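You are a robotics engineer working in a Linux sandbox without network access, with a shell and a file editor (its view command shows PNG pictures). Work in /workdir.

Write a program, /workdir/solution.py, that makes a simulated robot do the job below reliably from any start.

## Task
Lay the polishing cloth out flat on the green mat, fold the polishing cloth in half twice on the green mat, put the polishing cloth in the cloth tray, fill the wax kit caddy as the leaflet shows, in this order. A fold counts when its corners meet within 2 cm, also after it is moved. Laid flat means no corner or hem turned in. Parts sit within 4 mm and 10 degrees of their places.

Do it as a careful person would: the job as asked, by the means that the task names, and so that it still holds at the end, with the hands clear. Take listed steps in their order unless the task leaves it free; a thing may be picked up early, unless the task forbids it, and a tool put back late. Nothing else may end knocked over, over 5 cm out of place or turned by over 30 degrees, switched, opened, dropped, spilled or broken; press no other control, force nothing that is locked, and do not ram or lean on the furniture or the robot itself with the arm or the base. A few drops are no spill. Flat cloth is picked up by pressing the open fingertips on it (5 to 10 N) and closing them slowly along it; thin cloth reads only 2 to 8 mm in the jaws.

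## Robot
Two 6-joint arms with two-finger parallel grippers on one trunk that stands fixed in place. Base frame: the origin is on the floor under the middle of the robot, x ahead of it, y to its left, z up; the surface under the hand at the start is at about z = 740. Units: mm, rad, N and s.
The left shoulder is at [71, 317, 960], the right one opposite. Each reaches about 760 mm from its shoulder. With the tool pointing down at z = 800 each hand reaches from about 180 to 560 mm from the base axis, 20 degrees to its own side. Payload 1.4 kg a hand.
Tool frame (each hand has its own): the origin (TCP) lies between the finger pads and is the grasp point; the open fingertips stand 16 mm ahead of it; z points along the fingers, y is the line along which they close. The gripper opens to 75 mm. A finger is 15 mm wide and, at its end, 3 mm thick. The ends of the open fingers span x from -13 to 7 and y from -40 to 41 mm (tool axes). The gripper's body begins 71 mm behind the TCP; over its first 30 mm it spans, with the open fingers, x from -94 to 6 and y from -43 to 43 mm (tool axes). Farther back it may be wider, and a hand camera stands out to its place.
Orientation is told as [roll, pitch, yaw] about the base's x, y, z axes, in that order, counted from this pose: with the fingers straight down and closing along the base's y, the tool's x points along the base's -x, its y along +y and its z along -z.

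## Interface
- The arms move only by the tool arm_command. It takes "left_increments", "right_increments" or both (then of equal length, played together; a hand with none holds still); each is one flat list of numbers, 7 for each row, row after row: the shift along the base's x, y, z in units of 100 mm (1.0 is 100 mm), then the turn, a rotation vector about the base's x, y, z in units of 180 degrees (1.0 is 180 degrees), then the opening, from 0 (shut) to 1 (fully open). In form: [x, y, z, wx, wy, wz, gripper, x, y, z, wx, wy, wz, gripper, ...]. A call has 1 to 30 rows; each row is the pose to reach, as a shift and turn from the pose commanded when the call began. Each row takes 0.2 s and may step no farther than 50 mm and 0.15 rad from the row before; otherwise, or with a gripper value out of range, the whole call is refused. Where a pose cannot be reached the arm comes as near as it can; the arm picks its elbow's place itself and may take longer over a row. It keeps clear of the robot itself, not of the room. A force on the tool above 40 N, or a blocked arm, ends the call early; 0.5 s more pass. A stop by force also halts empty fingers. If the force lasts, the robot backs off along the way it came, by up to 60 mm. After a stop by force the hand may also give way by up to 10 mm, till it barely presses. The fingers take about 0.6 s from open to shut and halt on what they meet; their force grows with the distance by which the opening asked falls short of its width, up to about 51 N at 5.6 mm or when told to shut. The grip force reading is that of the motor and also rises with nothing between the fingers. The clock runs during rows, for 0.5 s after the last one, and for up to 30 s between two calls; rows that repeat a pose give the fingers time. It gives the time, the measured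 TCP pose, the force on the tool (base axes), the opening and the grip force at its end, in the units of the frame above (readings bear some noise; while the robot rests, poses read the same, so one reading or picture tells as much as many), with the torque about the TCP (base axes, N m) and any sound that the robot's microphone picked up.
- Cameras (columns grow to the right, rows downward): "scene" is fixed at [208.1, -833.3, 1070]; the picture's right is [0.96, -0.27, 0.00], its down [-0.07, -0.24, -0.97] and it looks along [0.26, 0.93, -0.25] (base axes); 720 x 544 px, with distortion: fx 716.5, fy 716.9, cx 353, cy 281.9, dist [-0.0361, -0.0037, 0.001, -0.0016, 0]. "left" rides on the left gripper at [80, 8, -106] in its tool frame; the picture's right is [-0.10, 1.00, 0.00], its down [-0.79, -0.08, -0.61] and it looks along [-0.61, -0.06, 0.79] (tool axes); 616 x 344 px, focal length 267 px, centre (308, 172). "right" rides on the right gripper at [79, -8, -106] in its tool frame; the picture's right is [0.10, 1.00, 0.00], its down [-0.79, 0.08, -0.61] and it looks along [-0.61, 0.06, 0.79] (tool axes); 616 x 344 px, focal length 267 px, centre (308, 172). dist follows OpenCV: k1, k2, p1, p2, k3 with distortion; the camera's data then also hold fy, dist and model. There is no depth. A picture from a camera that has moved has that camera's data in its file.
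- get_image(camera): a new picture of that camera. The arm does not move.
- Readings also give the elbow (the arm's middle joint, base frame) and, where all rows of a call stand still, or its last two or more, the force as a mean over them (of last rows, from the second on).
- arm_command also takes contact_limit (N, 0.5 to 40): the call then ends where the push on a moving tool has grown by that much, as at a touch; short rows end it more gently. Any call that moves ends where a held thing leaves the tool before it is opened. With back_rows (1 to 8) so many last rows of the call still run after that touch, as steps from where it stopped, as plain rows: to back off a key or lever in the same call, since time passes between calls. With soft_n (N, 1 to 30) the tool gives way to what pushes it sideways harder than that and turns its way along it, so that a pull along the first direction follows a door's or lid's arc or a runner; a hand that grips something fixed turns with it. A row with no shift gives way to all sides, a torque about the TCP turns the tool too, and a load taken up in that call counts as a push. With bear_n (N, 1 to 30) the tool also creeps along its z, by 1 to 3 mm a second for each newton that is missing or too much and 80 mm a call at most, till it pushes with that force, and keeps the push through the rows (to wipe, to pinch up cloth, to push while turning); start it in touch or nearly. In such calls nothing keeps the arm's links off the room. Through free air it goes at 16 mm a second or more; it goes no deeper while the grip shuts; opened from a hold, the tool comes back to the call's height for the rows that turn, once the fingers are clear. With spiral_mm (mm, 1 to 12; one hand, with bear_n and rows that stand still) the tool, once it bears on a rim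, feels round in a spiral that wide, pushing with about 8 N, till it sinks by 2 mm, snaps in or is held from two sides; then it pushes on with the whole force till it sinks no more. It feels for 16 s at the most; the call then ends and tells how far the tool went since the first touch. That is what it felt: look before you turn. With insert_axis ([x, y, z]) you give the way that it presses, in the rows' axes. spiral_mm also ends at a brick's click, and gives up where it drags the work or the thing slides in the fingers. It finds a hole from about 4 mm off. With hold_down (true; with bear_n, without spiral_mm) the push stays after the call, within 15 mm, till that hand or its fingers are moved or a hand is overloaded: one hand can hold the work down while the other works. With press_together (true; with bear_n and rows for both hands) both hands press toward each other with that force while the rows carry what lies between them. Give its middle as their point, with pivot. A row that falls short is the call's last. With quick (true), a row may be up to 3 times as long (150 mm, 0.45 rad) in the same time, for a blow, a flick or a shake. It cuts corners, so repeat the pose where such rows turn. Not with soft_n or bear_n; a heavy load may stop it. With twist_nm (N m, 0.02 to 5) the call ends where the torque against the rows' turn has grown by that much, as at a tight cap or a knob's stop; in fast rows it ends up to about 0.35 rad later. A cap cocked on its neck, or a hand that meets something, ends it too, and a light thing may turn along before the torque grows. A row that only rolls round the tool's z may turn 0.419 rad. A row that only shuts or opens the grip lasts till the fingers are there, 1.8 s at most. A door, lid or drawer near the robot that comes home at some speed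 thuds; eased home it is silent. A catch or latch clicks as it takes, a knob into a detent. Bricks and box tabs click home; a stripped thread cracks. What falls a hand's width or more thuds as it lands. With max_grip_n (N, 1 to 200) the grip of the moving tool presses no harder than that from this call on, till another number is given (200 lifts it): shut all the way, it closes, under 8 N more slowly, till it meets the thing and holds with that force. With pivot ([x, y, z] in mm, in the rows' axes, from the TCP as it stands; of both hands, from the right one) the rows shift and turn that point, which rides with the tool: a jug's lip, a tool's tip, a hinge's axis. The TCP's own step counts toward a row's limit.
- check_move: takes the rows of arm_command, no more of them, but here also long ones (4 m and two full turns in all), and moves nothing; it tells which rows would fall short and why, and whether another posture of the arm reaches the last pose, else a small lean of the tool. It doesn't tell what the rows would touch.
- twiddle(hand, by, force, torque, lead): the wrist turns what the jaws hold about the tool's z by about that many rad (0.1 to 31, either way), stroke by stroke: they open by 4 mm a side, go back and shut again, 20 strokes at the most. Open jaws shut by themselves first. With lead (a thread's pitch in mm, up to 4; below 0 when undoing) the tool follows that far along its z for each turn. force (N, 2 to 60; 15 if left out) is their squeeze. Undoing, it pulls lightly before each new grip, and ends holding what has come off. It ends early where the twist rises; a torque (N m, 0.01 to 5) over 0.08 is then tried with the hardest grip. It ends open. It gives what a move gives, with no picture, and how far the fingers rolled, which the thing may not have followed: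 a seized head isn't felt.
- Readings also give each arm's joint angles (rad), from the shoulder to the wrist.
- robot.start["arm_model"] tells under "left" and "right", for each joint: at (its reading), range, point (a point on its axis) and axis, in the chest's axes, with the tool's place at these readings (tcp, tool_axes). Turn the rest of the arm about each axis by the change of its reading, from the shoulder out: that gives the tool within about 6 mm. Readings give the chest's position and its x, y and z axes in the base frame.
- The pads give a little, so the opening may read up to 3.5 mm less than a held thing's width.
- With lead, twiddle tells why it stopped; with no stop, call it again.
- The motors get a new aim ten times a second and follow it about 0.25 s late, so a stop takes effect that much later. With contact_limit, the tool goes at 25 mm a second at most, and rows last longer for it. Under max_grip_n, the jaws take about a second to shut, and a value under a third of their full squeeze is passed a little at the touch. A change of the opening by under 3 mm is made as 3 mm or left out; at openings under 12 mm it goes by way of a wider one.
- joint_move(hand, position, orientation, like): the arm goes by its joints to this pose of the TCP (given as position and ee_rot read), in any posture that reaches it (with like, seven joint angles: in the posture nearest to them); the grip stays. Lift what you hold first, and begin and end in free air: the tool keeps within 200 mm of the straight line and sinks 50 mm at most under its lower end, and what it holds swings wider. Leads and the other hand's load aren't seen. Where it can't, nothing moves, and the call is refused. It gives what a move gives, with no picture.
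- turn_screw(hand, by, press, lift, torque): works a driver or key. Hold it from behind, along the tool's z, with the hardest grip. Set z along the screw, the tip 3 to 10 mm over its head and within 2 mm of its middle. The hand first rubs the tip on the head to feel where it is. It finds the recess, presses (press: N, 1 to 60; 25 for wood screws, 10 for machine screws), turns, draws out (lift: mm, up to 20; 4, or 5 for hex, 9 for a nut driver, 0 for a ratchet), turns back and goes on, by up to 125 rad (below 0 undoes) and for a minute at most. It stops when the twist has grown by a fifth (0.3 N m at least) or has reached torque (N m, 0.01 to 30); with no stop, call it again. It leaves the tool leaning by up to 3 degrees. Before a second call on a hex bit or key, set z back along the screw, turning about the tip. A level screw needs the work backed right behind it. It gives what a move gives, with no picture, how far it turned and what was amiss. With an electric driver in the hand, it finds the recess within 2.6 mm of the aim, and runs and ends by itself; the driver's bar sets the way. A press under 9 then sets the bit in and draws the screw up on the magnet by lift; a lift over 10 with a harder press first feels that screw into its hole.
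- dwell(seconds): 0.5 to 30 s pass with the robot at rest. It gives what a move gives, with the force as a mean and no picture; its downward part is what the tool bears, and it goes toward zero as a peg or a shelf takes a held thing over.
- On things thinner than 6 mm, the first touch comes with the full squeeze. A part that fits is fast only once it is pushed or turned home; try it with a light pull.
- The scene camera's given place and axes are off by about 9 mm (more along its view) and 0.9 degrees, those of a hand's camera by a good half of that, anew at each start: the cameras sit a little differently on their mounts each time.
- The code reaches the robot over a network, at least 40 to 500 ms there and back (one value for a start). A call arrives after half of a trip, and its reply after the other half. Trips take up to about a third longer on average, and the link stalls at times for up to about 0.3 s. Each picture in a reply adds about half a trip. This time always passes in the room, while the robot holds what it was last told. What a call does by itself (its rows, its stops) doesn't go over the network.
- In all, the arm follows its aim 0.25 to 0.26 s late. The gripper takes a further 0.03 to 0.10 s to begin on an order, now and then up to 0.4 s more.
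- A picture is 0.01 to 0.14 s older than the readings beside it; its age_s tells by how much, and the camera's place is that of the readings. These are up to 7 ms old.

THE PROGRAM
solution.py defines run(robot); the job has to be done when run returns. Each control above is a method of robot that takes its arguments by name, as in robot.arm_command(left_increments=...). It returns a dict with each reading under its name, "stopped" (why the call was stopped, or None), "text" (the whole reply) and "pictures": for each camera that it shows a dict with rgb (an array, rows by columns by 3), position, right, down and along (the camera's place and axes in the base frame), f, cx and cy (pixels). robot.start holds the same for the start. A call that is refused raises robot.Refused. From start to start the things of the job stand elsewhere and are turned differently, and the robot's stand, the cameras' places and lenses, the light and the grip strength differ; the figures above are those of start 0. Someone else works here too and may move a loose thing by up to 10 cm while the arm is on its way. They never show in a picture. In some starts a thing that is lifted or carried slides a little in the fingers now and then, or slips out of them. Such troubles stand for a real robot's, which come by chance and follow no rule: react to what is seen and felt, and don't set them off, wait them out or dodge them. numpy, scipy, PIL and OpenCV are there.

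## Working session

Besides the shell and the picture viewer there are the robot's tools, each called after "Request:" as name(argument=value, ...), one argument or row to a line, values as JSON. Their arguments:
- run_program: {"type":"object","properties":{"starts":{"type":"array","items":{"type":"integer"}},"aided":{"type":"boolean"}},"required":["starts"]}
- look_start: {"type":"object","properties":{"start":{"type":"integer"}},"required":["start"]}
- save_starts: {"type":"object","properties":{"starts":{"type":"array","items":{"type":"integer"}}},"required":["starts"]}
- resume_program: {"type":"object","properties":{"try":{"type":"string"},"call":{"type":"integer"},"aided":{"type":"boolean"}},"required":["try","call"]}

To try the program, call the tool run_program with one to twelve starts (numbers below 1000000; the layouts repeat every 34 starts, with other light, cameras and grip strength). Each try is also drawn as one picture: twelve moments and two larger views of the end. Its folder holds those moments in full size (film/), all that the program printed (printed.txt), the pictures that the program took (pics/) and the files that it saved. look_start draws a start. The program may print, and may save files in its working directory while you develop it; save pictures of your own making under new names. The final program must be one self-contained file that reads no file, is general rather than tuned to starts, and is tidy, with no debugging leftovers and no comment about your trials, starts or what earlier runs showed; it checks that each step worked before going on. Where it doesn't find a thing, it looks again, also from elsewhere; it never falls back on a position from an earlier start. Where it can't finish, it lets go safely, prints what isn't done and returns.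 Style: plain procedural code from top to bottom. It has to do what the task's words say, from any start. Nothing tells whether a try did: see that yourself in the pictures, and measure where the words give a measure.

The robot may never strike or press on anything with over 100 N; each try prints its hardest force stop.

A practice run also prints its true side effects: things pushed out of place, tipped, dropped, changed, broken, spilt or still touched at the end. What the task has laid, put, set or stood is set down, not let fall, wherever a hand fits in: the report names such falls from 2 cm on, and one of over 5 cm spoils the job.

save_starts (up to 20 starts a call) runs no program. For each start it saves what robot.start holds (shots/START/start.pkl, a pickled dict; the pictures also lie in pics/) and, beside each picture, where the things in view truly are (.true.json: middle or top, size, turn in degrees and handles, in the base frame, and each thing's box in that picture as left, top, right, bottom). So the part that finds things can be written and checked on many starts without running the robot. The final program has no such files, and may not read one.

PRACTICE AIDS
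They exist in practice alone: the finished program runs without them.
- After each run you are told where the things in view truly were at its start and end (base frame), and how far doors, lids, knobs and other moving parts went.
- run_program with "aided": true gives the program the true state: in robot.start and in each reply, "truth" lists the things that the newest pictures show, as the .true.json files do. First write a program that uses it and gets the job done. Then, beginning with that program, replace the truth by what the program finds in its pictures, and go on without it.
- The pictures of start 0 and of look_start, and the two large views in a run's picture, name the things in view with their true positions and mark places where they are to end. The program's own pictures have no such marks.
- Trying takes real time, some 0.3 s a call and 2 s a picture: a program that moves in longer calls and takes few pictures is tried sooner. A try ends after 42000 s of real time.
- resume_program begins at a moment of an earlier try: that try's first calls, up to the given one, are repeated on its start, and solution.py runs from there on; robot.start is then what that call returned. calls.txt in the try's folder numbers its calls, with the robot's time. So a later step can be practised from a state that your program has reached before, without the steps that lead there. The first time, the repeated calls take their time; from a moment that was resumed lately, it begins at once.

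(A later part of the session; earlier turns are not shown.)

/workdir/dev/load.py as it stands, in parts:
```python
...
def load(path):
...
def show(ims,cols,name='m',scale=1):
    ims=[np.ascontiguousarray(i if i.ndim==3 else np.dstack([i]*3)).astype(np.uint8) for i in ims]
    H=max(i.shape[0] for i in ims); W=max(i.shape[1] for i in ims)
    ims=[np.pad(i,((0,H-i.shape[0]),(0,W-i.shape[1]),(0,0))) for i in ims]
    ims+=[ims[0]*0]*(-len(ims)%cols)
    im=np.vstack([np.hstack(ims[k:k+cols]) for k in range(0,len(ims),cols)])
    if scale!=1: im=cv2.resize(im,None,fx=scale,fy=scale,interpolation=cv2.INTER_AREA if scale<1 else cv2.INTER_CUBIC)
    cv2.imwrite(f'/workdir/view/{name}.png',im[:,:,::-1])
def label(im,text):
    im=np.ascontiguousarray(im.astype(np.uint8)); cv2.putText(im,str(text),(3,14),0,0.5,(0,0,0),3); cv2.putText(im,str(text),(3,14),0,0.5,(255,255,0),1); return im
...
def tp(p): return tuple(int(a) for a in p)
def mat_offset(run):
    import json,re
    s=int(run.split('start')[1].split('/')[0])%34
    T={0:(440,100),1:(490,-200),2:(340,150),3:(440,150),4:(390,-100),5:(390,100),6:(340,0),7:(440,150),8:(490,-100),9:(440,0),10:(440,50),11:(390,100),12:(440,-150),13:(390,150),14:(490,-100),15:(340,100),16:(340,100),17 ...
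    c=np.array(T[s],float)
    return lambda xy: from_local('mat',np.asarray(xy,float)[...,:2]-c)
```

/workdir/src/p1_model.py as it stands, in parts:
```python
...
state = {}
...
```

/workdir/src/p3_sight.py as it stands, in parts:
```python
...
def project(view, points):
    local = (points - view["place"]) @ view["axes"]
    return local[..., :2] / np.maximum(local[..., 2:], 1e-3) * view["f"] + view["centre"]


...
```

```bash
cd /workdir; cat src/p3_sight.py
```

```text
# ---------------------------------------------------------------- cameras and calibration

def project(view, points):
    local = (points - view["place"]) @ view["axes"]
    return local[..., :2] / np.maximum(local[..., 2:], 1e-3) * view["f"] + view["centre"]


def rays(view, pixels):
    flat = (np.asarray(pixels, float) - view["centre"]) / view["f"]
    return at_height(flat, 1.0) @ view["axes"].T


def on_plane(view, pixels, z):
    ray = rays(view, pixels)
    return view["place"] + ray * ((z - view["place"][2]) / np.minimum(ray[..., 2], -1e-3))[..., None]


def sample(image, pixels):
    """Colours or values of a picture at any array of pixels."""
    flat = np.asarray(pixels, np.float32).reshape(-1, 2)
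    padded = np.resize(flat, (-(-len(flat) // 1000), 1000, 2))
    values = cv2.remap(image, padded, None, cv2.INTER_LINEAR, borderMode=cv2.BORDER_REPLICATE)
    return values.reshape((-1,) + image.shape[2:])[:len(flat)].reshape(pixels.shape[:-1] + image.shape[2:])


def free_pixels(hand, opening):
    """The part of a hand's picture that its own gripper does not hide."""
    f, centre, size = state["lens"][hand]
    place, axes = camera_pose(hand, np.zeros(3), np.eye(3))
    view = {"place": place, "axes": axes, "f": f, "centre": centre}
    points = hand_points(opening)
    points = points[points[:, 0] < 10]
    mask = np.ones(size[::-1], np.uint8)
    finger = points[:, 2] > -70
    for part in (finger & (np.arange(len(points)) // 2 % 2 == 0), finger & (np.arange(len(points)) // 2 % 2 == 1), ~finger):
        cv2.fillConvexPoly(mask, cv2.convexHull(project(view, points[part]).round().astype(np.int32)), 0)
    rail = project(view, np.array([[8, -60, -62], [8, 60, -62], [8, 60, -100], [8, -60, -100.0]]))
    cv2.fillConvexPoly(mask, rail.round().astype(np.int32), 0)
    return cv2.erode(mask, np.ones((7, 7), np.uint8))


def sees(view, points):
    """Whether points fall on the free part of a picture."""
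    pixels = project(view, points)
    inside = np.all((pixels > 2) & (pixels < np.array(view["free"].shape[::-1]) - 3), -1)
    return inside & (sample(view["free"], np.clip(pixels, -9, 9999)) > 0)


def behind_arm(place, points, hand, q):
    """Whether an arm hides points from a place."""
    centres, radii = padded_balls(hand, q)
    away = length(centres - place)
    return np.any(unit(points - place) @ unit(centres - place).T > np.sqrt(np.maximum(1 - (0.85 * radii / away) ** 2, 0)), -1)


def look(hand):
    """A new picture with the best known pose of its camera."""
    picture = state["robot"].get_image(camera=hand)["pictures"][hand]
    place, turned = state["mount"][hand]
    axes = given_axes(picture) @ turned.T
    q = solve_chain(hand, picture["position"] - axes @ place, axes)
    view = {"hand": hand, "rgb": picture["rgb"], "q": read_angles(hand) if np.isnan(q).any() else q,
            "sense": read_sense(hand), "opening": jaw_width(hand), "other": read_angles(OTHER[hand]), "f": picture["f"],
            "centre": np.array([picture["cx"], picture["cy"]])}
    place_view(view)
    state["pictures"].append(view)  #DEV
    view["number"] = len(state["pictures"])  #DEV
    for old in state["pictures"][-24:-20]:  #DEV
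        old.pop("soft", 0), old.pop("free", 0)  #DEV
    log("  picture", view["number"], hand)  #DEV
    return view


def place_view(view):
    view["place"], view["axes"] = camera_pose(view["hand"], *true_pose(view["hand"], view["q"], view["sense"]))
    view["free"] = free_pixels(view["hand"], view["opening"])
    pixels = table_grid((0, 0), view["free"].shape[::-1], 1)
    view["free"][behind_arm(view["place"], view["place"] + rays(view, pixels), OTHER[view["hand"]], view["other"])] = 0
    view["soft"] = cv2.GaussianBlur(view["rgb"].astype(np.float32), (0, 0), 0.8) + 4


def camera_slopes(view, target):
    """How the camera shifts and turns, relative to the target, with each number of the estimate."""
    hand = view["hand"]
    places, axes, _, tool = chain(hand, view["q"] + joint_error(hand, view["q"]))
    torque = gravity_torque(hand, view["q"])
    joints = np.vstack([np.cross(axes, view["place"] - places).T, axes.T])
    own = np.zeros((6, 30))
    own[:, OFFSET], own[:, SAG], own[:, PLAY] = joints, joints * torque, joints * np.tanh(torque / 0.05)
    own[:3, SHIFT], own[:3, CAMERA_SHIFT], own[3:, CAMERA_TURN] = np.eye(3), tool, tool
    own[:, LEAN] = np.vstack([np.cross(np.eye(3), view["place"] - SHOULDER[hand]).T, np.eye(3)])
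    slopes = np.zeros((6, len(state["estimate"])))
    slopes[:, SLOTS[hand]] = own
    swing = np.cross(UP, view["place"] - at_height(errors_of(target), 0))
    slopes[:, SLOTS[target]] = -np.array([[1, 0, 0, 0, 0, 0], [0, 1, 0, 0, 0, 0], [*swing, *UP]]).T
    return slopes


def learn(slopes, miss, noise):
    """Kalman update of the estimate."""
    gain = state["doubt"] @ slopes.T @ np.linalg.inv(slopes @ state["doubt"] @ slopes.T + noise)
    state["estimate"] = state["estimate"] + gain @ miss
    state["doubt"] = state["doubt"] - gain @ slopes @ state["doubt"]


def register(view, target, misfit, gates):
    """Fit a picture's camera to the edges of the mat or the caddy, and learn from the correction.

    misfit(view) gives each edge point's distance, in pixels, from the target's nearest edge.
    """
    slopes = camera_slopes(view, target)
    jitter = np.diag(np.r_[np.full(3, 0.7), np.full(3, 0.15 * DEG)] ** 2)
    root = np.linalg.cholesky(slopes @ state["doubt"] @ slopes.T + jitter)

    def moved(numbers):
        change = root @ numbers
        return dict(view, place=view["place"] + change[:3], axes=spun(change[3:]) @ view["axes"])

    numbers = np.zeros(6)
    for gate in gates:
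        near = np.abs(misfit(moved(numbers))) < gate
        if near.sum() < 40:
            return False
        weight = min(1.0, np.sqrt(60 / near.sum())) / max(0.4, gate / 8)

        def residuals(numbers):
            miss = np.clip(misfit(moved(numbers))[near], -2 * gate, 2 * gate)
            return np.r_[weight * miss / np.sqrt(1 + (3 * miss / gate) ** 2) ** 0.5, numbers]

        fit = least_squares(residuals, numbers, method="lm", max_nfev=80)
        numbers = fit.x
    log("   ", target, "points", near.sum(), "of", len(near), "rms %.2f" % np.std(misfit(moved(numbers))[near]), "surprise %.1f" % length(numbers), "shift", (root @ numbers)[:3], "turn", (root @ numbers)[3:] / DEG)  #DEV
    if length(numbers) > 9:
        return False
    seen = fit.jac[:-6] @ np.linalg.inv(root)
    basis, triangle = np.linalg.qr(seen)
    before = errors_of(target).copy()
    learn(triangle @ slopes, triangle @ root @ numbers - basis.T @ fit.fun[:-6], triangle @ jitter @ triangle.T + np.eye(6))
    fitted, after = moved(numbers), errors_of(target)
    swing = turn(2, after[2] - before[2])
    view["place"] = at_height(after, 0) + swing @ (fitted["place"] - at_height(before, 0))
    view["axes"] = swing @ fitted["axes"]
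    return True


def place_target(target, pose, spread):
    """Start the estimate of the mat's or the caddy's place and turn afresh."""
    slot = SLOTS[target]
    state["estimate"][slot] = pose
    state["doubt"][slot, :] = state["doubt"][:, slot] = 0
    state["doubt"][slot, slot] = np.diag(np.square(spread))


def to_local(target, points):
    x, y, yaw = errors_of(target)
    return (points[..., :2] - (x, y)) @ turn(2, yaw)[:2, :2]


def from_local(target, points):
    x, y, yaw = errors_of(target)
    return np.asarray(points, float) @ turn(2, yaw)[:2, :2].T + (x, y)


def learn_fingertips(hand, views):
    """Tie the camera to the fingers, whose outline is the same in all pictures of the open hand."""
    f, centre, _ = state["lens"][hand]
    images = [view["soft"] for view in views if view["hand"] == hand and view["opening"] > FULL_OPENING - 1]
    profile = FINGER_PROFILE[:4]
    outline = np.vstack([np.c_[np.full(4, 5.5), profile[:, 2], profile[:, 0]][::-1], [5.5, 0, TIP_AHEAD],
                         np.c_[profile[:, 1], np.zeros(4), profile[:, 0]]]) + (0, FULL_OPENING / 2, 0)
    outline = np.vstack([np.linspace(a, b, 5, endpoint=False) for a, b in zip(outline, outline[1:])])

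    def expected(points, change=np.zeros(6)):
        kept = state["estimate"].copy()
        errors_of(hand)[CAMERA_SHIFT.start:] += change
        place, axes = camera_pose(hand, np.zeros(3), np.eye(3))
        state["estimate"] = kept
        return project({"place": place, "axes": axes, "f": f, "centre": centre}, points)

    miss = []
    for side in (-1, 1):
        pixels = expected(outline * (1, side, 1))
        normals = unit(across(np.gradient(pixels, axis=0)))
        shift = np.zeros(2)
        for span, step in ((22, 1.0), (1.5, 0.25)):
            shifts = shift + table_grid((-span, -span), (span + step, span + step), step).reshape(-1, 2)
            spots = pixels + shifts[:, None]
            contrast = sum(np.sqrt(length(sample(image, spots + normals) - sample(image, spots - normals))) for image in images)
            shift = shifts[np.argmax(contrast.mean(1))]
        miss += list(shift)
    tips = np.array([[0, side * (FULL_OPENING / 2 + 2), 5.0] for side in (-1, 1)])
    slopes = np.zeros((4, len(state["estimate"])))
    slopes[:, SLOTS[hand]][:, CAMERA_SHIFT.start:] = np.array([(expected(tips, change) - expected(tips)).ravel() * 1e3 for change in np.eye(6) * 1e-3]).T
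    log("  fingertips", hand, "miss", np.array(miss))  #DEV
    if abs(miss[0] - miss[2]) > 20 or abs(miss[1] - miss[3]) > 6:
        return False
    learn(slopes, np.array(miss), np.eye(4) * 0.7 ** 2)
    return True


def viewpoint(hand, points, wish, opening=0.0, ignore=(), steady=25.0):
    """A posture whose camera is near the wished place and shows the points."""
    tilt, side, spin, dx, dy, dz = combinations(np.array([-20, -8, 4, 16, 30, 45]) * DEG, np.arange(-30, 31, 15) * DEG,
                                                np.arange(-100, 101, 25) * DEG, [0, -45, -100, -170], [0, -50, 50], [0, -45, 45])
    outward = unit(at_height(wish - SHOULDER[hand], 0))
    places = wish + dx[:, None] * outward + dy[:, None] * np.cross(UP, outward) + dz[:, None] * UP
    axes = tool_turn(bearing(places - SHOULDER[hand]), tilt, side, spin)
    offset, camera_axes = camera_pose(hand, np.zeros(3), axes)
    f, centre, size = state["lens"][hand]
    local = (points - places[:, None]) @ camera_axes
    pixels = np.clip(local[..., :2] / np.maximum(local[..., 2:], 1e-3) * f + centre, -1, size) + 1
    room = cv2.distanceTransform(np.pad(free_pixels(hand, opening), 1), cv2.DIST_L2, 3)
    shown = np.minimum(room[pixels[..., 1].astype(int), pixels[..., 0].astype(int)], 12) / 12
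    if OTHER[hand] in state["holding"]:
        distinct, index = np.unique(places, axis=0, return_inverse=True)
        shown *= ~np.array([behind_arm(place, points, OTHER[hand], state["goal"][OTHER[hand]]) for place in distinct])[index.ravel()]
    cost = 900 * (1 - shown.mean(1)) + length(places - wish)
    order = np.argsort(cost)[:3000]
    q = motor_angles(hand, (places - offset)[order], axes[order])
    cost = cost[order] + steady * np.abs(q - state["goal"][hand]).max(1)
    usable = np.nonzero(slack(q) > 0.01)[0]
    usable = usable[np.argsort(cost[usable])]
    for begin in range(0, len(usable), 60):
        batch = usable[begin:begin + 60]
        clear = (clearance(hand, q[batch], opening, tuple(ignore) + (() if OTHER[hand] in state["holding"] else ("arm",))) > 25) & (true_pose(hand, q[batch])[0][:, 2] > state.get("floor", 800))
        if clear.any():
            return q[batch[np.argmax(clear)]]
    return None


def look_from(hand, points, wish, opening=0.0):
    q = viewpoint(hand, points, np.asarray(wish, float), opening)
    if q is not None:
        travel(hand, q, opening)
    return look(hand)


# ---------------------------------------------------------------- the mat

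def mat_mask(soft):
    red, green, blue = np.moveaxis(soft, -1, 0)
    return (green > red * 1.04) & (green > blue * 0.98) & (green > 35) & (green < 180) & (green < red * 1.7)


def mat_points():
    corners = np.array([[1, 1], [0, 1], [-1, 1], [-1, 0], [-1, -1], [0, -1], [1, -1], [1, 0], [0, 0]])
    return at_height(from_local("mat", corners * MAT_HALF), MAT_Z)


def mat_edge_pixels(view):
    """Pixels where the mat borders on the wood, with the direction toward the wood."""
    mask = cv2.morphologyEx(mat_mask(view["soft"]).astype(np.uint8), cv2.MORPH_OPEN, np.ones((3, 3)))
    outlines = [c[:, 0] for c in cv2.findContours(mask, cv2.RETR_EXTERNAL, cv2.CHAIN_APPROX_NONE)[0] if cv2.contourArea(c) > 400]
    pixels = np.vstack(outlines + [np.zeros((1, 2), int)])[::2].astype(float)
    blurred = cv2.GaussianBlur(mask.astype(np.float32), (0, 0), 2.5)
    outward = -unit(sample(np.dstack([cv2.Sobel(blurred, cv2.CV_32F, 1, 0), cv2.Sobel(blurred, cv2.CV_32F, 0, 1)]), pixels))
    steps = np.arange(-3, 6.01, 0.25)
    profile = sample(view["soft"], pixels[:, None] + steps[:, None] * outward[:, None])
    red, green, blue = profile[:, -3:].mean(1).T
    wood = (red > green * 1.03) & (red < green * 1.42) & (green > blue * 1.15) & (red > profile[:, 0, 0] * 1.4)
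    wood &= np.all((pixels > 6) & (pixels < np.array(mask.shape[::-1]) - 7), 1)
    rise = np.diff(profile[..., 0] + profile[..., 1], axis=1)
    weight = np.maximum(rise - 0.5 * rise.max(1, keepdims=True), 0)
    return (pixels + (weight @ (steps[1:] - 0.125) / (weight.sum(1) + 1e-9))[:, None] * outward)[wood], outward[wood]


def register_on_mat(view, gates=(8, 3, 1.5)):
    pixels, outward = mat_edge_pixels(view)
    flat = at_height((pixels - view["centre"]) / view["f"], 1.0)
    corners = mat_points()[[0, 2, 4, 6, 0]]
    middle = mat_points()[8]

    def misfit(view):
        starts, ends = corners[:-1].copy(), corners[1:].copy()
        facing = np.sum((view["place"] - starts) * ((starts + ends) / 2 - middle), 1) > 0
        starts[facing, 2] = ends[facing, 2] = TABLE_Z
        lines = np.cross(starts - view["place"], ends - view["place"]) @ view["axes"]
        lines /= length(lines[:, :2])[:, None]
        distance = flat @ lines.T * view["f"] + 1000 * (outward @ lines[:, :2].T < 0.9)
        return distance[np.arange(len(flat)), np.argmin(np.abs(distance), 1)]

    return register(view, "mat", misfit, gates)


def table_grid(low, high, cell):
    x, y = np.meshgrid(np.arange(low[0], high[0], cell), np.arange(low[1], high[1], cell))
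    return np.stack([x, y], -1)


def locate_mat(views):
    """Best place and turn of the mat's rectangle over the green that the pictures show, and its share seen."""
    cell = 8.0
    grid = table_grid((-100, -1000), (1100, 1000), cell)
    votes = np.zeros(grid.shape[:2], np.float32)
    for view in views:
        points = at_height(grid, MAT_Z)
        colours = sample(view["soft"], np.clip(project(view, points), -9, 9999))
        wood = (colours[..., 0] > colours[..., 1] * 1.03) & (colours[..., 0] < colours[..., 1] * 1.42) & (colours[..., 1] > colours[..., 2] * 1.15)
        votes += sees(view, points) * (mat_mask(colours) * 1.0 - wood + 0.7 * cloth_mask(colours))
    votes = np.clip(votes, -1, 1)
    best = (-np.inf, None)
    for yaw in np.arange(-45, 45, 3) * DEG:
        local = table_grid((-280, -280), (281, 281), cell) @ turn(2, yaw)[:2, :2]
        kernel = np.all(np.abs(local) < MAT_HALF, -1).astype(np.float32)
        score = cv2.filter2D(votes, -1, kernel / kernel.sum(), borderType=cv2.BORDER_CONSTANT)
        best = max(best, (float(score.max()), (*grid.reshape(-1, 2)[score.argmax()], yaw)))
    return np.array(best[1]), best[0]


def cloth_mask(soft):
    red, green, blue = np.moveaxis(soft, -1, 0)
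    return (red > green * 1.42) & (green > blue * 0.95) & (red > 60) & (red < green * 3.2)


def calibrate():
    """Find the mat and learn the errors of both arms from pictures of it."""
    state["floor"] = 930.0
    views = [look(hand) for hand in HANDS]
    for hand, x, y in (("right", 420, -150), ("left", 420, 150), ("right", 420, -500), ("left", 420, 500)):
        pose, share = locate_mat(views)
        log("mat", pose[:2], pose[2] / DEG, "share %.2f" % share)  #DEV
        if share > 0.6:
            break
        spot = np.array([x, y, MAT_Z])
        views.append(look_from(hand, spot + 150 * np.array([[1, 1, 0], [1, -1, 0], [-1, 1, 0], [-1, -1, 0]]), spot + (-170, 0, 420), FULL_OPENING))
    else:
        pose, share = locate_mat(views)
        if share < 0.4:
            raise GiveUp("the green mat was not found")
    place_target("mat", pose, (25, 25, 4 * DEG))
    for hand in sorted(HANDS, key=lambda name: length(SHOULDER[name][:2] - pose[:2])):
        sign = 1 if hand == "left" else -1
        if arms_gap(hand, state["goal"][hand], state["goal"][OTHER[hand]]) < 400:
            park(OTHER[hand])
        fitted, tips = 0, False
        for number, offset in enumerate(((-230, 60, 400), (-60, 200, 360), (-120, -120, 330), (-200, 160, 300), (-40, 40, 420),
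                                         (-150, 250, 420), (-250, -60, 330), (-100, 100, 300))):
            views.append(look_from(hand, mat_points(), mat_points()[8] + np.array(offset) * (1, sign, 1), FULL_OPENING))
            fitted += register_on_mat(views[-1], (8, 3, 1.5) if fitted > 1 else (50, 25, 10, 4, 1.5))
            tips = tips or (number >= 3 and learn_fingertips(hand, views))
            if fitted >= 4 and tips:
                break
        else:
            raise GiveUp("the %s camera could not be calibrated on the mat" % hand)
    log("mat", errors_of("mat")[:2], errors_of("mat")[2] / DEG)  #DEV
```

```bash
cd /workdir/dev; python3 - <<'E'
from load import *
V=load('023_start5')
ims=[]
for n in (8,9,11,13):
    ims.append(label(cv2.resize(V[n-1]['rgb'][130:280,220:400],None,fx=3.4,fy=3.4,interpolation=cv2.INTER_CUBIC),n))
conv=mat_offset('023_start5')
t=state['truths'][-1][2]
for n in (21,22):
    v=V[n-1]; c=np.array(t['own_corners']); P=np.c_[conv(c),c[:,2]]
    px=project(v,P); m=project(v,np.r_[P.mean(0)[:2]+(60,-20),750]).astype(int)
    im=v['rgb'].copy()
    x0,y0=max(m[0]-135,0),max(m[1]-112,0)
    im=cv2.resize(im[y0:y0+225,x0:x0+270],None,fx=2.26,fy=2.26,interpolation=cv2.INTER_CUBIC)
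    for j,p in enumerate(px): cv2.circle(im,tp((p-(x0,y0))*2.26),3,[(255,0,255),(0,255,255),(255,255,255),(0,0,255)][j],-1)
    ims.append(label(im,n))
show(ims,2)
E
```

```text
(no output)
```

View /workdir/view/m.png

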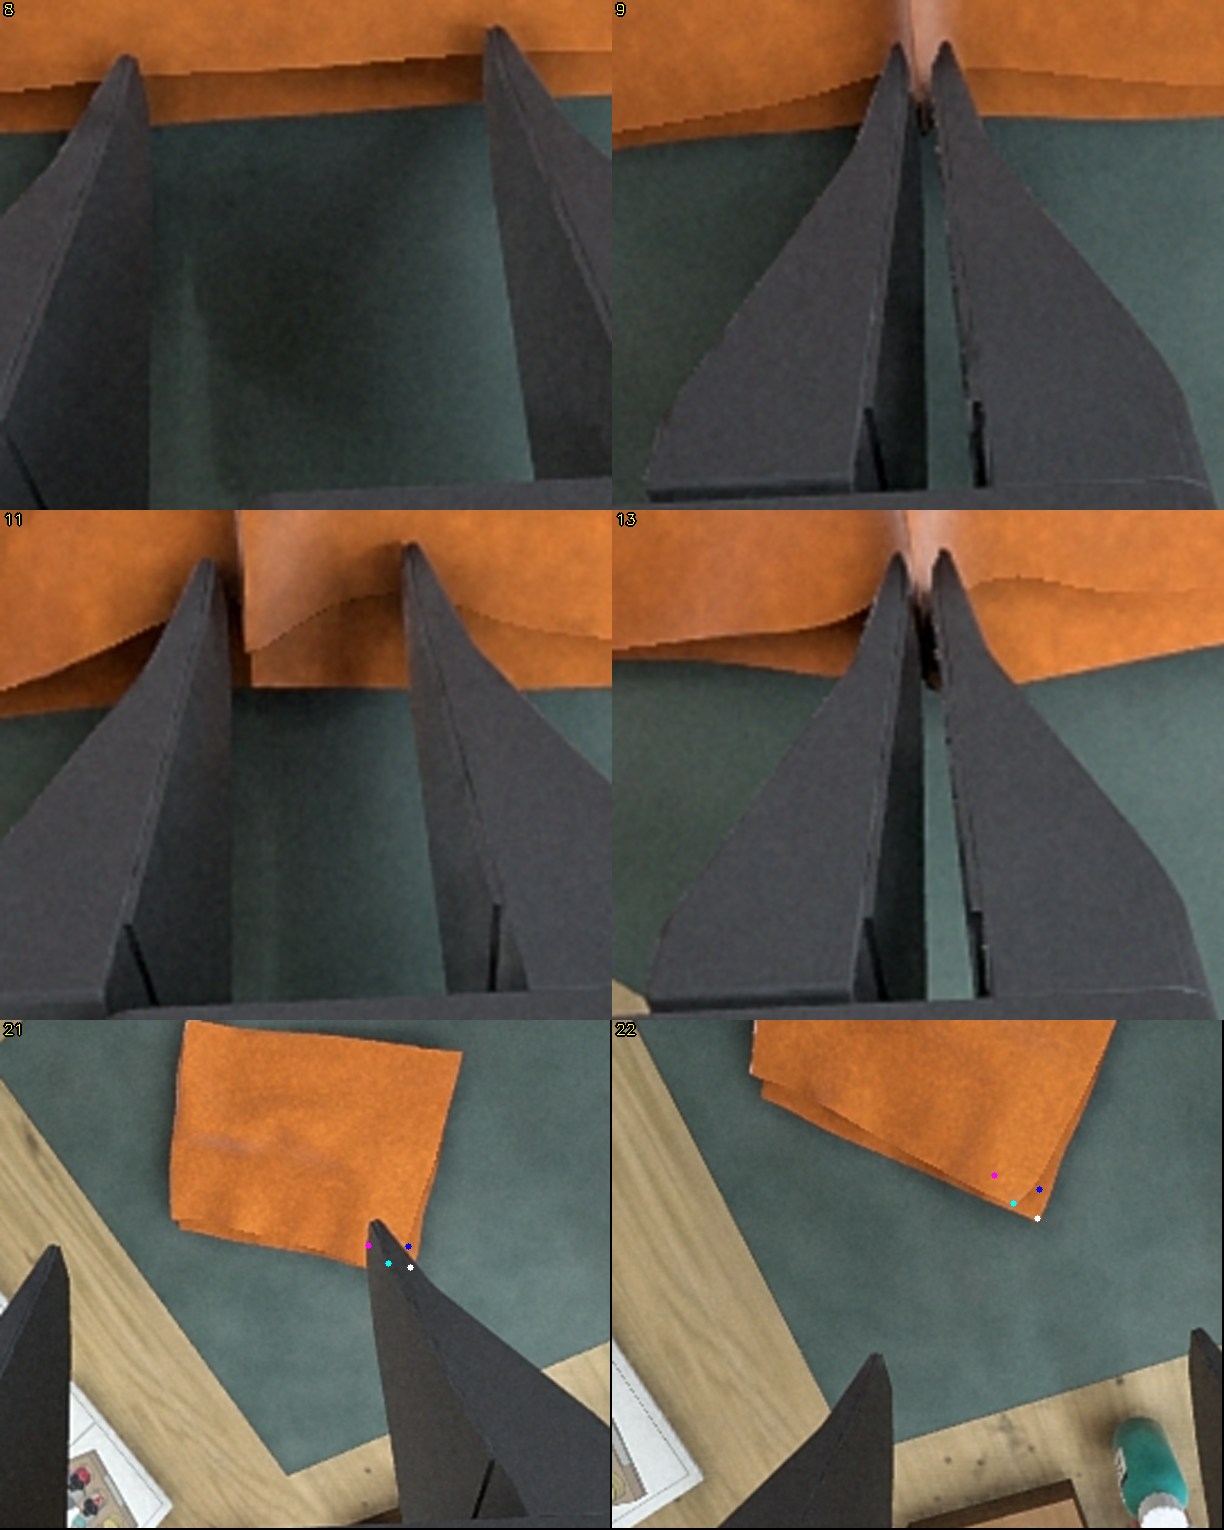

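```bash
cd /workdir; for s in 5 0 9 13 19 4 11; do echo == $s; grep -E "TRUTH" runs/022_start$s/log.txt | awk '{ $2=""; print }' | cut -c1-130 | tail -16 | head -11; done
```

```text
== 5
341.5  TRUTH survey [[155, -183, 1], [162, 160, 1], [-132, 174, 2], [-141, -183, 8]] open 0.99 top 8.0 sides [343. 294. 357. 296.]
372.2  TRUTH survey [[146, -187, 1], [159, 159, 1], [-134, 175, 2], [-149, -182, 8]] open 1.0 top 8.0 sides [346. 293. 357. 295.] 
404.0  TRUTH hanging [[211, -39, 46], [-25, 211, 34], [-38, 216, 29], [193, -53, 36]] open 0.11 top 179.0 sides [344. 15. 355. 25.
407.4  TRUTH held [[170, -115, 9], [-50, 154, 2], [-57, 160, 1], [168, -109, 1]] open 0.49 top 24.0 sides [348. 9. 351. 10.] diag 
422.4  TRUTH survey [[168, -117, 8], [-56, 153, 3], [-57, 160, 1], [167, -109, 1]] open 0.53 top 10.0 sides [351. 7. 350. 11.] dia
436.8  TRUTH pushed [[168, -116, 9], [-56, 153, 3], [-57, 160, 1], [167, -110, 1]] open 0.52 top 10.0 sides [350. 7. 351. 10.] dia
457.4  TRUTH crease [[153, -111, 8], [-58, 139, 3], [-61, 154, 1], [160, -118, 1]] open 0.48 top 30.0 sides [327. 15. 350. 12.] di
459.3  TRUTH dragged [[150, -104, 8], [-53, 134, 3], [-61, 154, 1], [160, -118, 1]] open 0.48 top 43.0 sides [313. 22. 350. 19.] d
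476.3  TRUTH rim [[147, -89, 7], [-40, 129, 3], [-47, 149, 1], [157, -99, 1]] open 0.46 top 47.0 sides [287. 21. 321. 15.] diag [3
482.9  TRUTH hanging [[-71, 83, 43], [-124, 135, 46], [-75, 157, 19], [-77, 154, 23]] open 0.1 top 222.0 sides [74. 60. 5. 74.] di
486.9  TRUTH held [[-3, 53, 1], [-8, 85, 5], [5, 110, 1], [4, 98, 1]] open 0.25 top 44.0 sides [33. 28. 12. 46.] diag [58. 18.]
== 0
193.1  TRUTH survey [[29, 203, 10], [-66, -78, 1], [34, -195, 23], [101, 79, 120]] open 0.4 top 159.0 sides [297. 155. 298. 181.] 
218.9  TRUTH held [[-120, 69, 5], [94, -208, 1], [-17, -94, 7], [52, 204, 1]] open 0.46 top 29.0 sides [350. 159. 306. 219.] diag 
232.1  TRUTH survey [[-121, 64, 4], [94, -209, 1], [-17, -94, 6], [46, 176, 3]] open 0.49 top 28.0 sides [348. 160. 277. 201.] dia
248.5  TRUTH hanging [[192, 161, 239], [201, -187, 239], [201, -178, 28], [215, 164, 29]] open 0.14 top 273.0 sides [348. 211. 342
253.2  TRUTH held [[-60, 166, 1], [-67, -183, 1], [166, -182, 4], [167, 163, 9]] open 0.8 top 28.0 sides [349. 233. 345. 227.] dia
281.9  TRUTH survey [[-130, 167, 1], [-133, -187, 1], [164, -183, 4], [166, 163, 8]] open 1.0 top 8.0 sides [354. 297. 346. 296.] 
317.1  TRUTH hanging [[-37, 212, 28], [213, -40, 39], [230, -22, 53], [-17, 224, 30]] open 0.14 top 180.0 sides [355. 28. 349. 23.
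320.7  TRUTH held [[-81, 162, 1], [154, -107, 2], [152, -106, 8], [-75, 160, 10]] open 0.49 top 22.0 sides [357. 6. 350. 11.] diag
335.3  TRUTH survey [[-80, 161, 1], [152, -113, 2], [146, -114, 9], [-76, 157, 10]] open 0.52 top 10.0 sides [359. 9. 350. 11.] di
358.7  TRUTH crease [[-84, 155, 1], [143, -119, 2], [132, -112, 10], [-79, 143, 10]] open 0.48 top 24.0 sides [356. 15. 331. 16.] 
360.7  TRUTH dragged [[-84, 155, 1], [143, -119, 2], [127, -100, 8], [-68, 134, 10]] open 0.49 top 47.0 sides [356. 26. 305. 28.] 
== 9
349.1  TRUTH hanging [[192, 179, 237], [202, -175, 259], [203, -191, 43], [217, 141, 25]] open 0.09 top 294.0 sides [355. 217. 333
354.4  TRUTH held [[-66, 180, 1], [-62, -177, 1], [165, -177, 1], [165, 167, 10]] open 0.79 top 29.0 sides [357. 227. 344. 232.] d
386.2  TRUTH survey [[-132, 175, 1], [-129, -181, 1], [162, -179, 1], [160, 169, 10]] open 0.99 top 10.0 sides [356. 291. 348. 292
427.5  TRUTH hanging [[-81, 221, 28], [206, 10, 35], [216, 24, 48], [-62, 238, 37]] open 0.12 top 180.0 sides [356. 22. 351. 27.] 
431.4  TRUTH held [[-97, 170, 1], [187, -49, 1], [186, -51, 3], [-92, 166, 12]] open 0.49 top 25.0 sides [359. 3. 353. 13.] diag [
448.8  TRUTH survey [[-97, 170, 1], [187, -50, 1], [183, -57, 3], [-91, 165, 12]] open 0.53 top 12.0 sides [359. 8. 353. 13.] diag
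465.0  TRUTH crease [[-101, 158, 1], [168, -66, 1], [152, -61, 5], [-89, 144, 13]] open 0.47 top 33.0 sides [350. 17. 316. 22.] di
467.6  TRUTH dragged [[-101, 158, 1], [168, -66, 1], [151, -59, 4], [-78, 137, 13]] open 0.47 top 44.0 sides [350. 19. 302. 33.] d
485.5  TRUTH rim [[-84, 156, 1], [163, -51, 1], [148, -49, 5], [-66, 134, 13]] open 0.45 top 47.0 sides [322. 16. 282. 31.] diag [
492.3  TRUTH hanging [[-116, 118, 23], [-105, 59, 32], [-113, 57, 53], [-173, 94, 38]] open 0.11 top 223.0 sides [61. 23. 72. 64.]
496.6  TRUTH held [[-26, 73, 2], [-51, 25, 1], [-41, 10, 1], [-93, 24, 12]] open 0.27 top 51.0 sides [54. 18. 55. 84.] diag [65. 4
== 13
298.8  TRUTH held [[166, -188, 1], [167, 154, 10], [-57, 169, 1], [-66, -184, 4]] open 0.8 top 32.0 sides [342. 225. 353. 232.] di
329.4  TRUTH survey [[165, -189, 1], [167, 154, 10], [-107, 172, 1], [-131, -184, 7]] open 0.99 top 16.0 sides [343. 275. 357. 296
369.6  TRUTH survey [[152, -196, 1], [167, 154, 10], [-121, 172, 1], [-142, -184, 7]] open 1.0 top 10.0 sides [350. 289. 357. 294.
407.5  TRUTH hanging [[219, 29, 44], [-51, 242, 40], [-77, 228, 31], [210, 15, 33]] open 0.11 top 177.0 sides [344. 31. 357. 20.] 
411.1  TRUTH held [[184, -43, 2], [-98, 167, 12], [-105, 168, 1], [185, -43, 0]] open 0.49 top 28.0 sides [352. 13. 359. 2.] diag 
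427.6  TRUTH survey [[181, -46, 3], [-99, 166, 13], [-105, 168, 1], [185, -43, 0]] open 0.52 top 13.0 sides [351. 14. 359. 6.] dia
453.4  TRUTH crease [[164, -48, 4], [-97, 148, 13], [-106, 162, 1], [177, -52, 1]] open 0.48 top 24.0 sides [327. 21. 355. 14.] di
456.0  TRUTH dragged [[132, -40, 3], [-93, 113, 13], [-100, 127, 1], [152, -47, 1]] open 0.46 top 59.0 sides [272. 20. 306. 21.] d
473.2  TRUTH rim [[113, -2, 1], [-84, 110, 13], [-98, 125, 1], [140, -35, 1]] open 0.43 top 50.0 sides [227. 24. 287. 43.] diag [2
479.2  TRUTH hanging [[-72, 113, 56], [-131, 153, 57], [-108, 143, 33], [-79, 125, 44]] open 0.1 top 218.0 sides [71. 35. 36. 18.]
483.3  TRUTH held [[-5, 79, 1], [-27, 80, 22], [-50, 93, 1], [2, 70, 14]] open 0.28 top 42.0 sides [30. 34. 58. 17.] diag [47. 32.
== 19
369.5  TRUTH survey [[155, -183, 1], [159, 160, 12], [-132, 182, 6], [-142, -176, 1]] open 1.0 top 12.0 sides [343. 292. 358. 297.
403.9  TRUTH survey [[148, -187, 1], [159, 160, 13], [-134, 181, 6], [-149, -177, 1]] open 1.0 top 13.0 sides [347. 294. 358. 297.
437.9  TRUTH hanging [[207, 9, 44], [-67, 221, 29], [-89, 204, 32], [204, 1, 44]] open 0.1 top 180.0 sides [347. 28. 357. 9.] diag
441.6  TRUTH held [[186, -48, 0], [-91, 166, 13], [-99, 168, 1], [176, -62, 1]] open 0.47 top 28.0 sides [350. 15. 359. 17.] diag 
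458.3  TRUTH survey [[186, -52, 0], [-91, 164, 14], [-98, 167, 1], [176, -62, 1]] open 0.51 top 30.0 sides [352. 15. 357. 14.] dia
476.8  TRUTH pushed [[185, -50, 0], [-88, 160, 14], [-98, 167, 1], [176, -62, 1]] open 0.5 top 30.0 sides [345. 18. 357. 15.] diag
495.5  TRUTH crease [[172, -55, 3], [-94, 146, 14], [-103, 155, 1], [176, -62, 3]] open 0.49 top 27.0 sides [334. 18. 353. 8.] dia
497.6  TRUTH dragged [[170, -53, 3], [-90, 144, 15], [-103, 155, 1], [176, -62, 4]] open 0.49 top 40.0 sides [326. 22. 353. 11.] d
511.0  TRUTH rim [[166, -36, 4], [-62, 141, 15], [-83, 154, 1], [172, -41, 3]] open 0.46 top 44.0 sides [289. 28. 321. 8.] diag [3
517.9  TRUTH hanging [[-102, 106, 37], [-125, 158, 46], [-105, 152, 21], [-102, 122, 27]] open 0.1 top 220.0 sides [58. 33. 31. 19
525.8  TRUTH held [[-51, 39, 5], [-19, 86, 12], [-34, 103, 1], [-49, 79, 1]] open 0.24 top 39.0 sides [57. 25. 28. 40.] diag [66. 
== 4
346.0  TRUTH survey [[129, -193, 1], [149, 155, 13], [-89, 176, 1], [-91, -149, 1]] open 0.81 top 26.0 sides [349. 239. 325. 224.]
378.4  TRUTH survey [[132, -194, 1], [153, 154, 13], [-89, 176, 1], [-92, -149, 1]] open 0.82 top 26.0 sides [349. 243. 325. 228.]
415.6  TRUTH survey [[99, -204, 1], [148, 142, 13], [-91, 174, 1], [-115, -145, 1]] open 0.86 top 18.0 sides [350. 241. 320. 222.]
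458.0  TRUTH hanging [[-42, -281, 50], [219, -56, 80], [167, 2, 31], [-58, -254, 22]] open 0.18 top 179.0 sides [346. 92. 341. 42.
461.6  TRUTH held [[-77, -207, 6], [143, 63, 15], [177, 38, 1], [-54, -228, 1]] open 0.53 top 25.0 sides [348. 44. 352. 32.] diag 
478.1  TRUTH survey [[-77, -206, 6], [139, 66, 14], [177, 38, 1], [-54, -228, 1]] open 0.58 top 14.0 sides [347. 49. 352. 32.] dia
499.1  TRUTH crease [[-78, -187, 4], [126, 61, 15], [175, 41, 1], [-58, -223, 2]] open 0.52 top 39.0 sides [321. 55. 352. 41.] dia
500.8  TRUTH dragged [[-78, -187, 4], [126, 60, 15], [174, 41, 1], [-58, -223, 2]] open 0.54 top 37.0 sides [321. 53. 351. 41.] di
526.0  TRUTH rim [[-70, -187, 4], [125, 46, 14], [167, 14, 1], [-44, -214, 4]] open 0.5 top 40.0 sides [304. 54. 311. 37.] diag [3
536.0  TRUTH hanging [[115, 99, 20], [177, 158, 38], [213, 106, 32], [187, 80, 27]] open 0.11 top 198.0 sides [87. 64. 37. 75.] di
544.3  TRUTH held [[62, 54, 1], [103, 60, 18], [143, 30, 2], [141, 30, 1]] open 0.28 top 27.0 sides [45. 52. 2. 83.] diag [84. 51.
== 11
471.6  TRUTH survey [[107, -204, 1], [140, 142, 1], [-62, 149, 15], [-146, -186, 3]] open 0.81 top 24.0 sides [348. 203. 346. 254.
507.1  TRUTH survey [[129, -212, 1], [153, 141, 1], [-55, 148, 7], [-144, -185, 9]] open 0.86 top 34.0 sides [354. 208. 345. 274.]
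537.1  TRUTH hanging [[217, -32, 67], [-19, 227, 54], [-24, 219, 46], [184, -54, 30]] open 0.15 top 181.0 sides [351. 12. 344. 54.
540.6  TRUTH held [[159, -74, 7], [-72, 194, 3], [-65, 196, 15], [159, -71, 3]] open 0.48 top 26.0 sides [354. 14. 349. 5.] diag [
555.1  TRUTH survey [[137, -103, 8], [-62, 190, 4], [-54, 191, 17], [134, -99, 3]] open 0.49 top 17.0 sides [354. 15. 346. 7.] dia
573.3  TRUTH pushed [[137, -103, 8], [-61, 189, 4], [-53, 191, 17], [134, -99, 3]] open 0.49 top 17.0 sides [353. 15. 345. 7.] dia
591.9  TRUTH crease [[125, -100, 6], [-61, 174, 4], [-58, 185, 16], [130, -100, 2]] open 0.48 top 34.0 sides [331. 17. 342. 6.] di
594.4  TRUTH dragged [[119, -85, 8], [-50, 163, 6], [-57, 185, 16], [130, -100, 2]] open 0.47 top 53.0 sides [300. 25. 341. 20.] d
610.6  TRUTH rim [[117, -71, 11], [-35, 156, 6], [-37, 179, 19], [126, -82, 3]] open 0.43 top 55.0 sides [273. 26. 308. 16.] diag 
620.6  TRUTH hanging [[-92, 115, 43], [-107, 149, 56], [-105, 180, 38], [-64, 146, 27]] open 0.13 top 216.0 sides [39. 36. 54. 45.
630.8  TRUTH held [[-36, 38, 14], [-1, 66, 5], [6, 95, 20], [8, 75, 7]] open 0.24 top 44.0 sides [46. 33. 24. 58.] diag [71. 13.]
```

```bash
cd /workdir; for s in 5 9 13 19 4 11; do echo == $s; awk '/DONE fold2/{f=1} f' runs/022_start$s/log.txt | grep -E "TRUTH|PINCHED|ACT|DONE|BITE" | awk '{ $2=""; print }' | cut -c1-125 | head -14; done; cat dev/mkresume.py; sed -n 1,40p dev/t18.py
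```

```text
== 5
491.6  DONE fold2 True
498.9  TRUTH survey [[-3, 53, 1], [-8, 85, 5], [5, 110, 1], [4, 98, 1]] open 0.26 top 41.0 sides [33. 28. 12. 46.] diag [58. 
510.9  BITE right 7.490102506541525 aside -2.9246107485163533
520.8  PINCHED [('right', 3.0, 7, 140, 0)]
520.8  ACT stow 8 0 -58.12568384370373 True
520.8  TRUTH taken [[-2, 50, 1], [3, 78, 6], [10, 104, 1], [8, 94, 1]] open 0.23 top 38.0 sides [29. 27. 10. 45.] diag [55. 1
524.3  TRUTH lifted [[63, -72, 1], [86, -79, 5], [104, -53, 2], [95, -59, 1]] open 0.2 top 92.0 sides [24. 32. 11. 35.] diag 
529.5  TRUTH held [[34, -307, 2], [57, -311, 6], [74, -285, 2], [64, -293, 2]] open 0.24 top 37.0 sides [24. 31. 13. 33.] dia
533.1  DONE stow True
535.0  TRUTH end [[33, -307, 2], [56, -309, 6], [72, -283, 2], [63, -291, 2]] open 0.25 top 34.0 sides [23. 31. 12. 34.] diag
== 9
502.4  DONE fold2 True
513.5  TRUTH survey [[-26, 73, 2], [-52, 25, 1], [-41, 10, 1], [-94, 25, 12]] open 0.28 top 45.0 sides [55. 19. 56. 84.] diag
524.1  BITE right 5.114142623323245 aside 2.9443540116708116
530.6  PINCHED [('right', 2.0, 0, -48, 0)]
530.6  ACT stow 8 0 -45.97850363006195 True
530.6  TRUTH taken [[-26, 73, 1], [-52, 25, 1], [-41, 10, 1], [-88, 24, 12]] open 0.27 top 41.0 sides [55. 19. 50. 80.] diag 
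534.6  TRUTH lifted [[46, -40, 2], [11, -84, 1], [21, -107, 1], [-27, -67, 12]] open 0.25 top 101.0 sides [56. 25. 63. 78.] d
539.9  TRUTH held [[68, -248, 48], [26, -255, 3], [62, -303, 2], [-7, -257, 35]] open 0.27 top 48.0 sides [62. 60. 89. 77.] d
544.2  DONE stow True
546.3  TRUTH end [[69, -250, 47], [26, -255, 3], [62, -303, 2], [-7, -257, 35]] open 0.28 top 47.0 sides [62. 60. 89. 77.] di
== 13
493.2  DONE fold2 True
501.4  TRUTH survey [[-5, 79, 1], [-29, 83, 20], [-51, 94, 1], [1, 72, 15]] open 0.28 top 35.0 sides [31. 31. 58. 17.] diag [
516.9  BITE right 14.633737805735013 aside -0.5477200197564956
521.7  BITE right 14.235374660196449 aside -1.557709425446953
526.6  BITE right 10.452245160817098 aside -3.2231407384304323
535.2  PINCHED [('right', 2.5, 7, 162, -28)]
535.2  ACT stow 8 0 -82.6697070159478 True
535.2  TRUTH taken [[2, 77, 1], [-14, 74, 16], [-38, 88, 1], [8, 74, 12]] open 0.24 top 38.0 sides [22. 32. 49. 13.] diag [41
539.5  TRUTH lifted [[127, -66, 1], [58, -48, 22], [41, -24, 2], [115, -73, 9]] open 0.16 top 117.0 sides [74. 36. 89. 16.] d
545.4  TRUTH held [[85, -343, 2], [52, -300, 19], [63, -272, 2], [93, -359, 11]] open 0.23 top 40.0 sides [57. 35. 92. 20.] d
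554.2  DONE stow True
555.9  TRUTH end [[85, -342, 2], [51, -297, 20], [62, -270, 2], [95, -357, 12]] open 0.24 top 40.0 sides [59. 34. 94. 21.] di
== 19
540.0  DONE fold2 True
549.5  TRUTH survey [[-51, 40, 3], [-21, 89, 11], [-35, 104, 1], [-49, 79, 1]] open 0.25 top 37.0 sides [58. 23. 29. 39.] dia
563.1  BITE right 13.568722504184901 aside -1.4253910441402249
566.6  BITE right 11.206482784204873 aside -2.424747146632203
571.7  BITE right 10.648254016315882 aside -2.0610613647965943
577.4  PINCHED [('right', 2.6, 7, 141, 0)]
577.4  ACT stow 8 0 -52.04644897385999 True
577.4  TRUTH taken [[-48, 39, 8], [-2, 75, 13], [-30, 101, 1], [-47, 77, 1]] open 0.24 top 44.0 sides [59. 40. 29. 39.] diag 
581.2  TRUTH lifted [[25, -69, 1], [71, -105, 4], [41, -10, 1], [22, -29, 1]] open 0.22 top 103.0 sides [ 58. 100. 27. 40.] d
586.6  TRUTH held [[74, -305, 3], [61, -322, 16], [51, -231, 40], [43, -244, 28]] open 0.26 top 48.0 sides [25. 95. 19. 73.] 
590.5  DONE stow True
592.4  TRUTH end [[74, -305, 3], [61, -322, 16], [51, -231, 40], [43, -244, 28]] open 0.26 top 48.0 sides [25. 95. 19. 73.] d
== 4
549.2  DONE fold2 True
557.9  TRUTH survey [[62, 54, 1], [104, 61, 18], [143, 30, 2], [141, 30, 1]] open 0.28 top 27.0 sides [46. 52. 2. 83.] diag [
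570.1  PINCHED [('right', 1.8, 0, -47, 0)]
570.1  ACT stow 30 24 54.16704899450497 False
581.9  BITE right 11.025937804476413 aside 0.8502946951309942
588.4  BITE right 10.324685113094175 aside 0.1969863652145494
594.1  PINCHED [('right', 2.3, -14, 27, 0)]
594.1  ACT stow 8 0 54.16704899450497 True
594.1  TRUTH taken [[62, 54, 1], [94, 20, 16], [141, 32, 2], [141, 30, 1]] open 0.26 top 46.0 sides [49. 50. 2. 83.] diag [82
598.0  TRUTH lifted [[40, -36, 1], [34, -109, 22], [84, -7, 2], [84, -8, 1]] open 0.24 top 105.0 sides [ 76. 115. 1. 52.] dia
603.7  TRUTH held [[38, -273, 2], [85, -334, 14], [-14, -175, 3], [-12, -174, 1]] open 0.29 top 41.0 sides [ 78. 188. 3. 111.
607.4  DONE stow True
609.6  TRUTH end [[38, -273, 2], [91, -330, 14], [-14, -175, 3], [-12, -174, 1]] open 0.3 top 36.0 sides [ 79. 188. 3. 111.] 
== 11
640.3  DONE fold2 True
648.5  TRUTH survey [[-37, 38, 13], [-2, 67, 6], [6, 96, 21], [7, 75, 8]] open 0.25 top 46.0 sides [46. 34. 25. 58.] diag [73
665.2  PINCHED [('right', 3.0, 0, 42, 20)]
665.2  ACT stow 30 24 -59.19690616798144 False
677.9  BITE right 15.602496319896666 aside 0.4614044150934378
682.9  BITE right 15.661923810441486 aside -0.6242932862243294
687.9  BITE right 8.782101131123143 aside 0.7251344259709742
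693.6  PINCHED [('right', 2.3, 7, 140, -4)]
693.6  ACT stow 8 0 -59.19690616798144 True
693.6  TRUTH taken [[-35, 34, 13], [40, 44, 11], [2, 84, 20], [5, 72, 7]] open 0.24 top 37.0 sides [76. 56. 18. 55.] diag [63
697.4  TRUTH lifted [[12, -21, 15], [88, -118, 26], [26, 28, 20], [27, 17, 7]] open 0.23 top 104.0 sides [124. 159. 17. 42.] 
703.2  TRUTH held [[35, -249, 28], [35, -338, 2], [21, -163, 34], [7, -140, 15]] open 0.28 top 47.0 sides [ 93. 178. 33. 113.
707.2  DONE stow True
708.9  TRUTH end [[36, -249, 27], [42, -335, 2], [14, -157, 32], [7, -140, 15]] open 0.29 top 45.0 sides [ 90. 183. 25. 113.]
# writes src/x_resume.py: the calibration of a recorded try and the outline of one survey, for resume experiments
from load import *
import base64,zlib
V=load(sys.argv[1]); vs=[V[n-1] for n in state['surveys'][int(sys.argv[2])]]
keep={k:state[k] for k in ('estimate','doubt','mount','lens','parts','fixtures')}
keep['outline']=cloth_outline(vs,errors_of('mat')[:2],400)
keep['layout']=int(sys.argv[1].split('start')[1].split('_')[0])%34 if len(sys.argv)<4 else int(sys.argv[3])
open('/workdir/src/x_resume.py','w').write('RESUME = %r\n'%base64.b64encode(zlib.compress(pickle.dumps(keep))).decode()+'''

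def resume(robot):
    import base64, zlib
    kept = pickle.loads(zlib.decompress(base64.b64decode(RESUME)))
    state.clear()
    state.update(robot=robot, aim={}, goal={}, sense={}, push={}, grip={}, holding={}, pictures=[], t0=time.time(), floor=870, pace=1, detail=1, **kept)
    state["reading"] = robot.dwell(seconds=0.5)
    for hand in HANDS:
        state["grip"][hand] = jaw_width(hand)
        command_afresh(hand)
''')
# dry run of the resume driver with the fake robot
from fake import *
import base64,zlib,traceback
kept=pickle.loads(zlib.decompress(base64.b64decode(S.RESUME)))
fake_world(kept['layout']); state.update(kept); state['detail']=0
S.cloth_truth=lambda *a:None; S.edge_shift=lambda *a:0.0; S.dump=lambda *a:None; S.resume=lambda r:None
S.cloth_outline=lambda *a: kept['outline']
S.log=lambda *w: print(*w) if w[0].startswith(('ACT','GAP','DONE','TROUBLE','GIVE','BEYOND','shifts','PINCHED')) else None
S.run(state['robot'])
```

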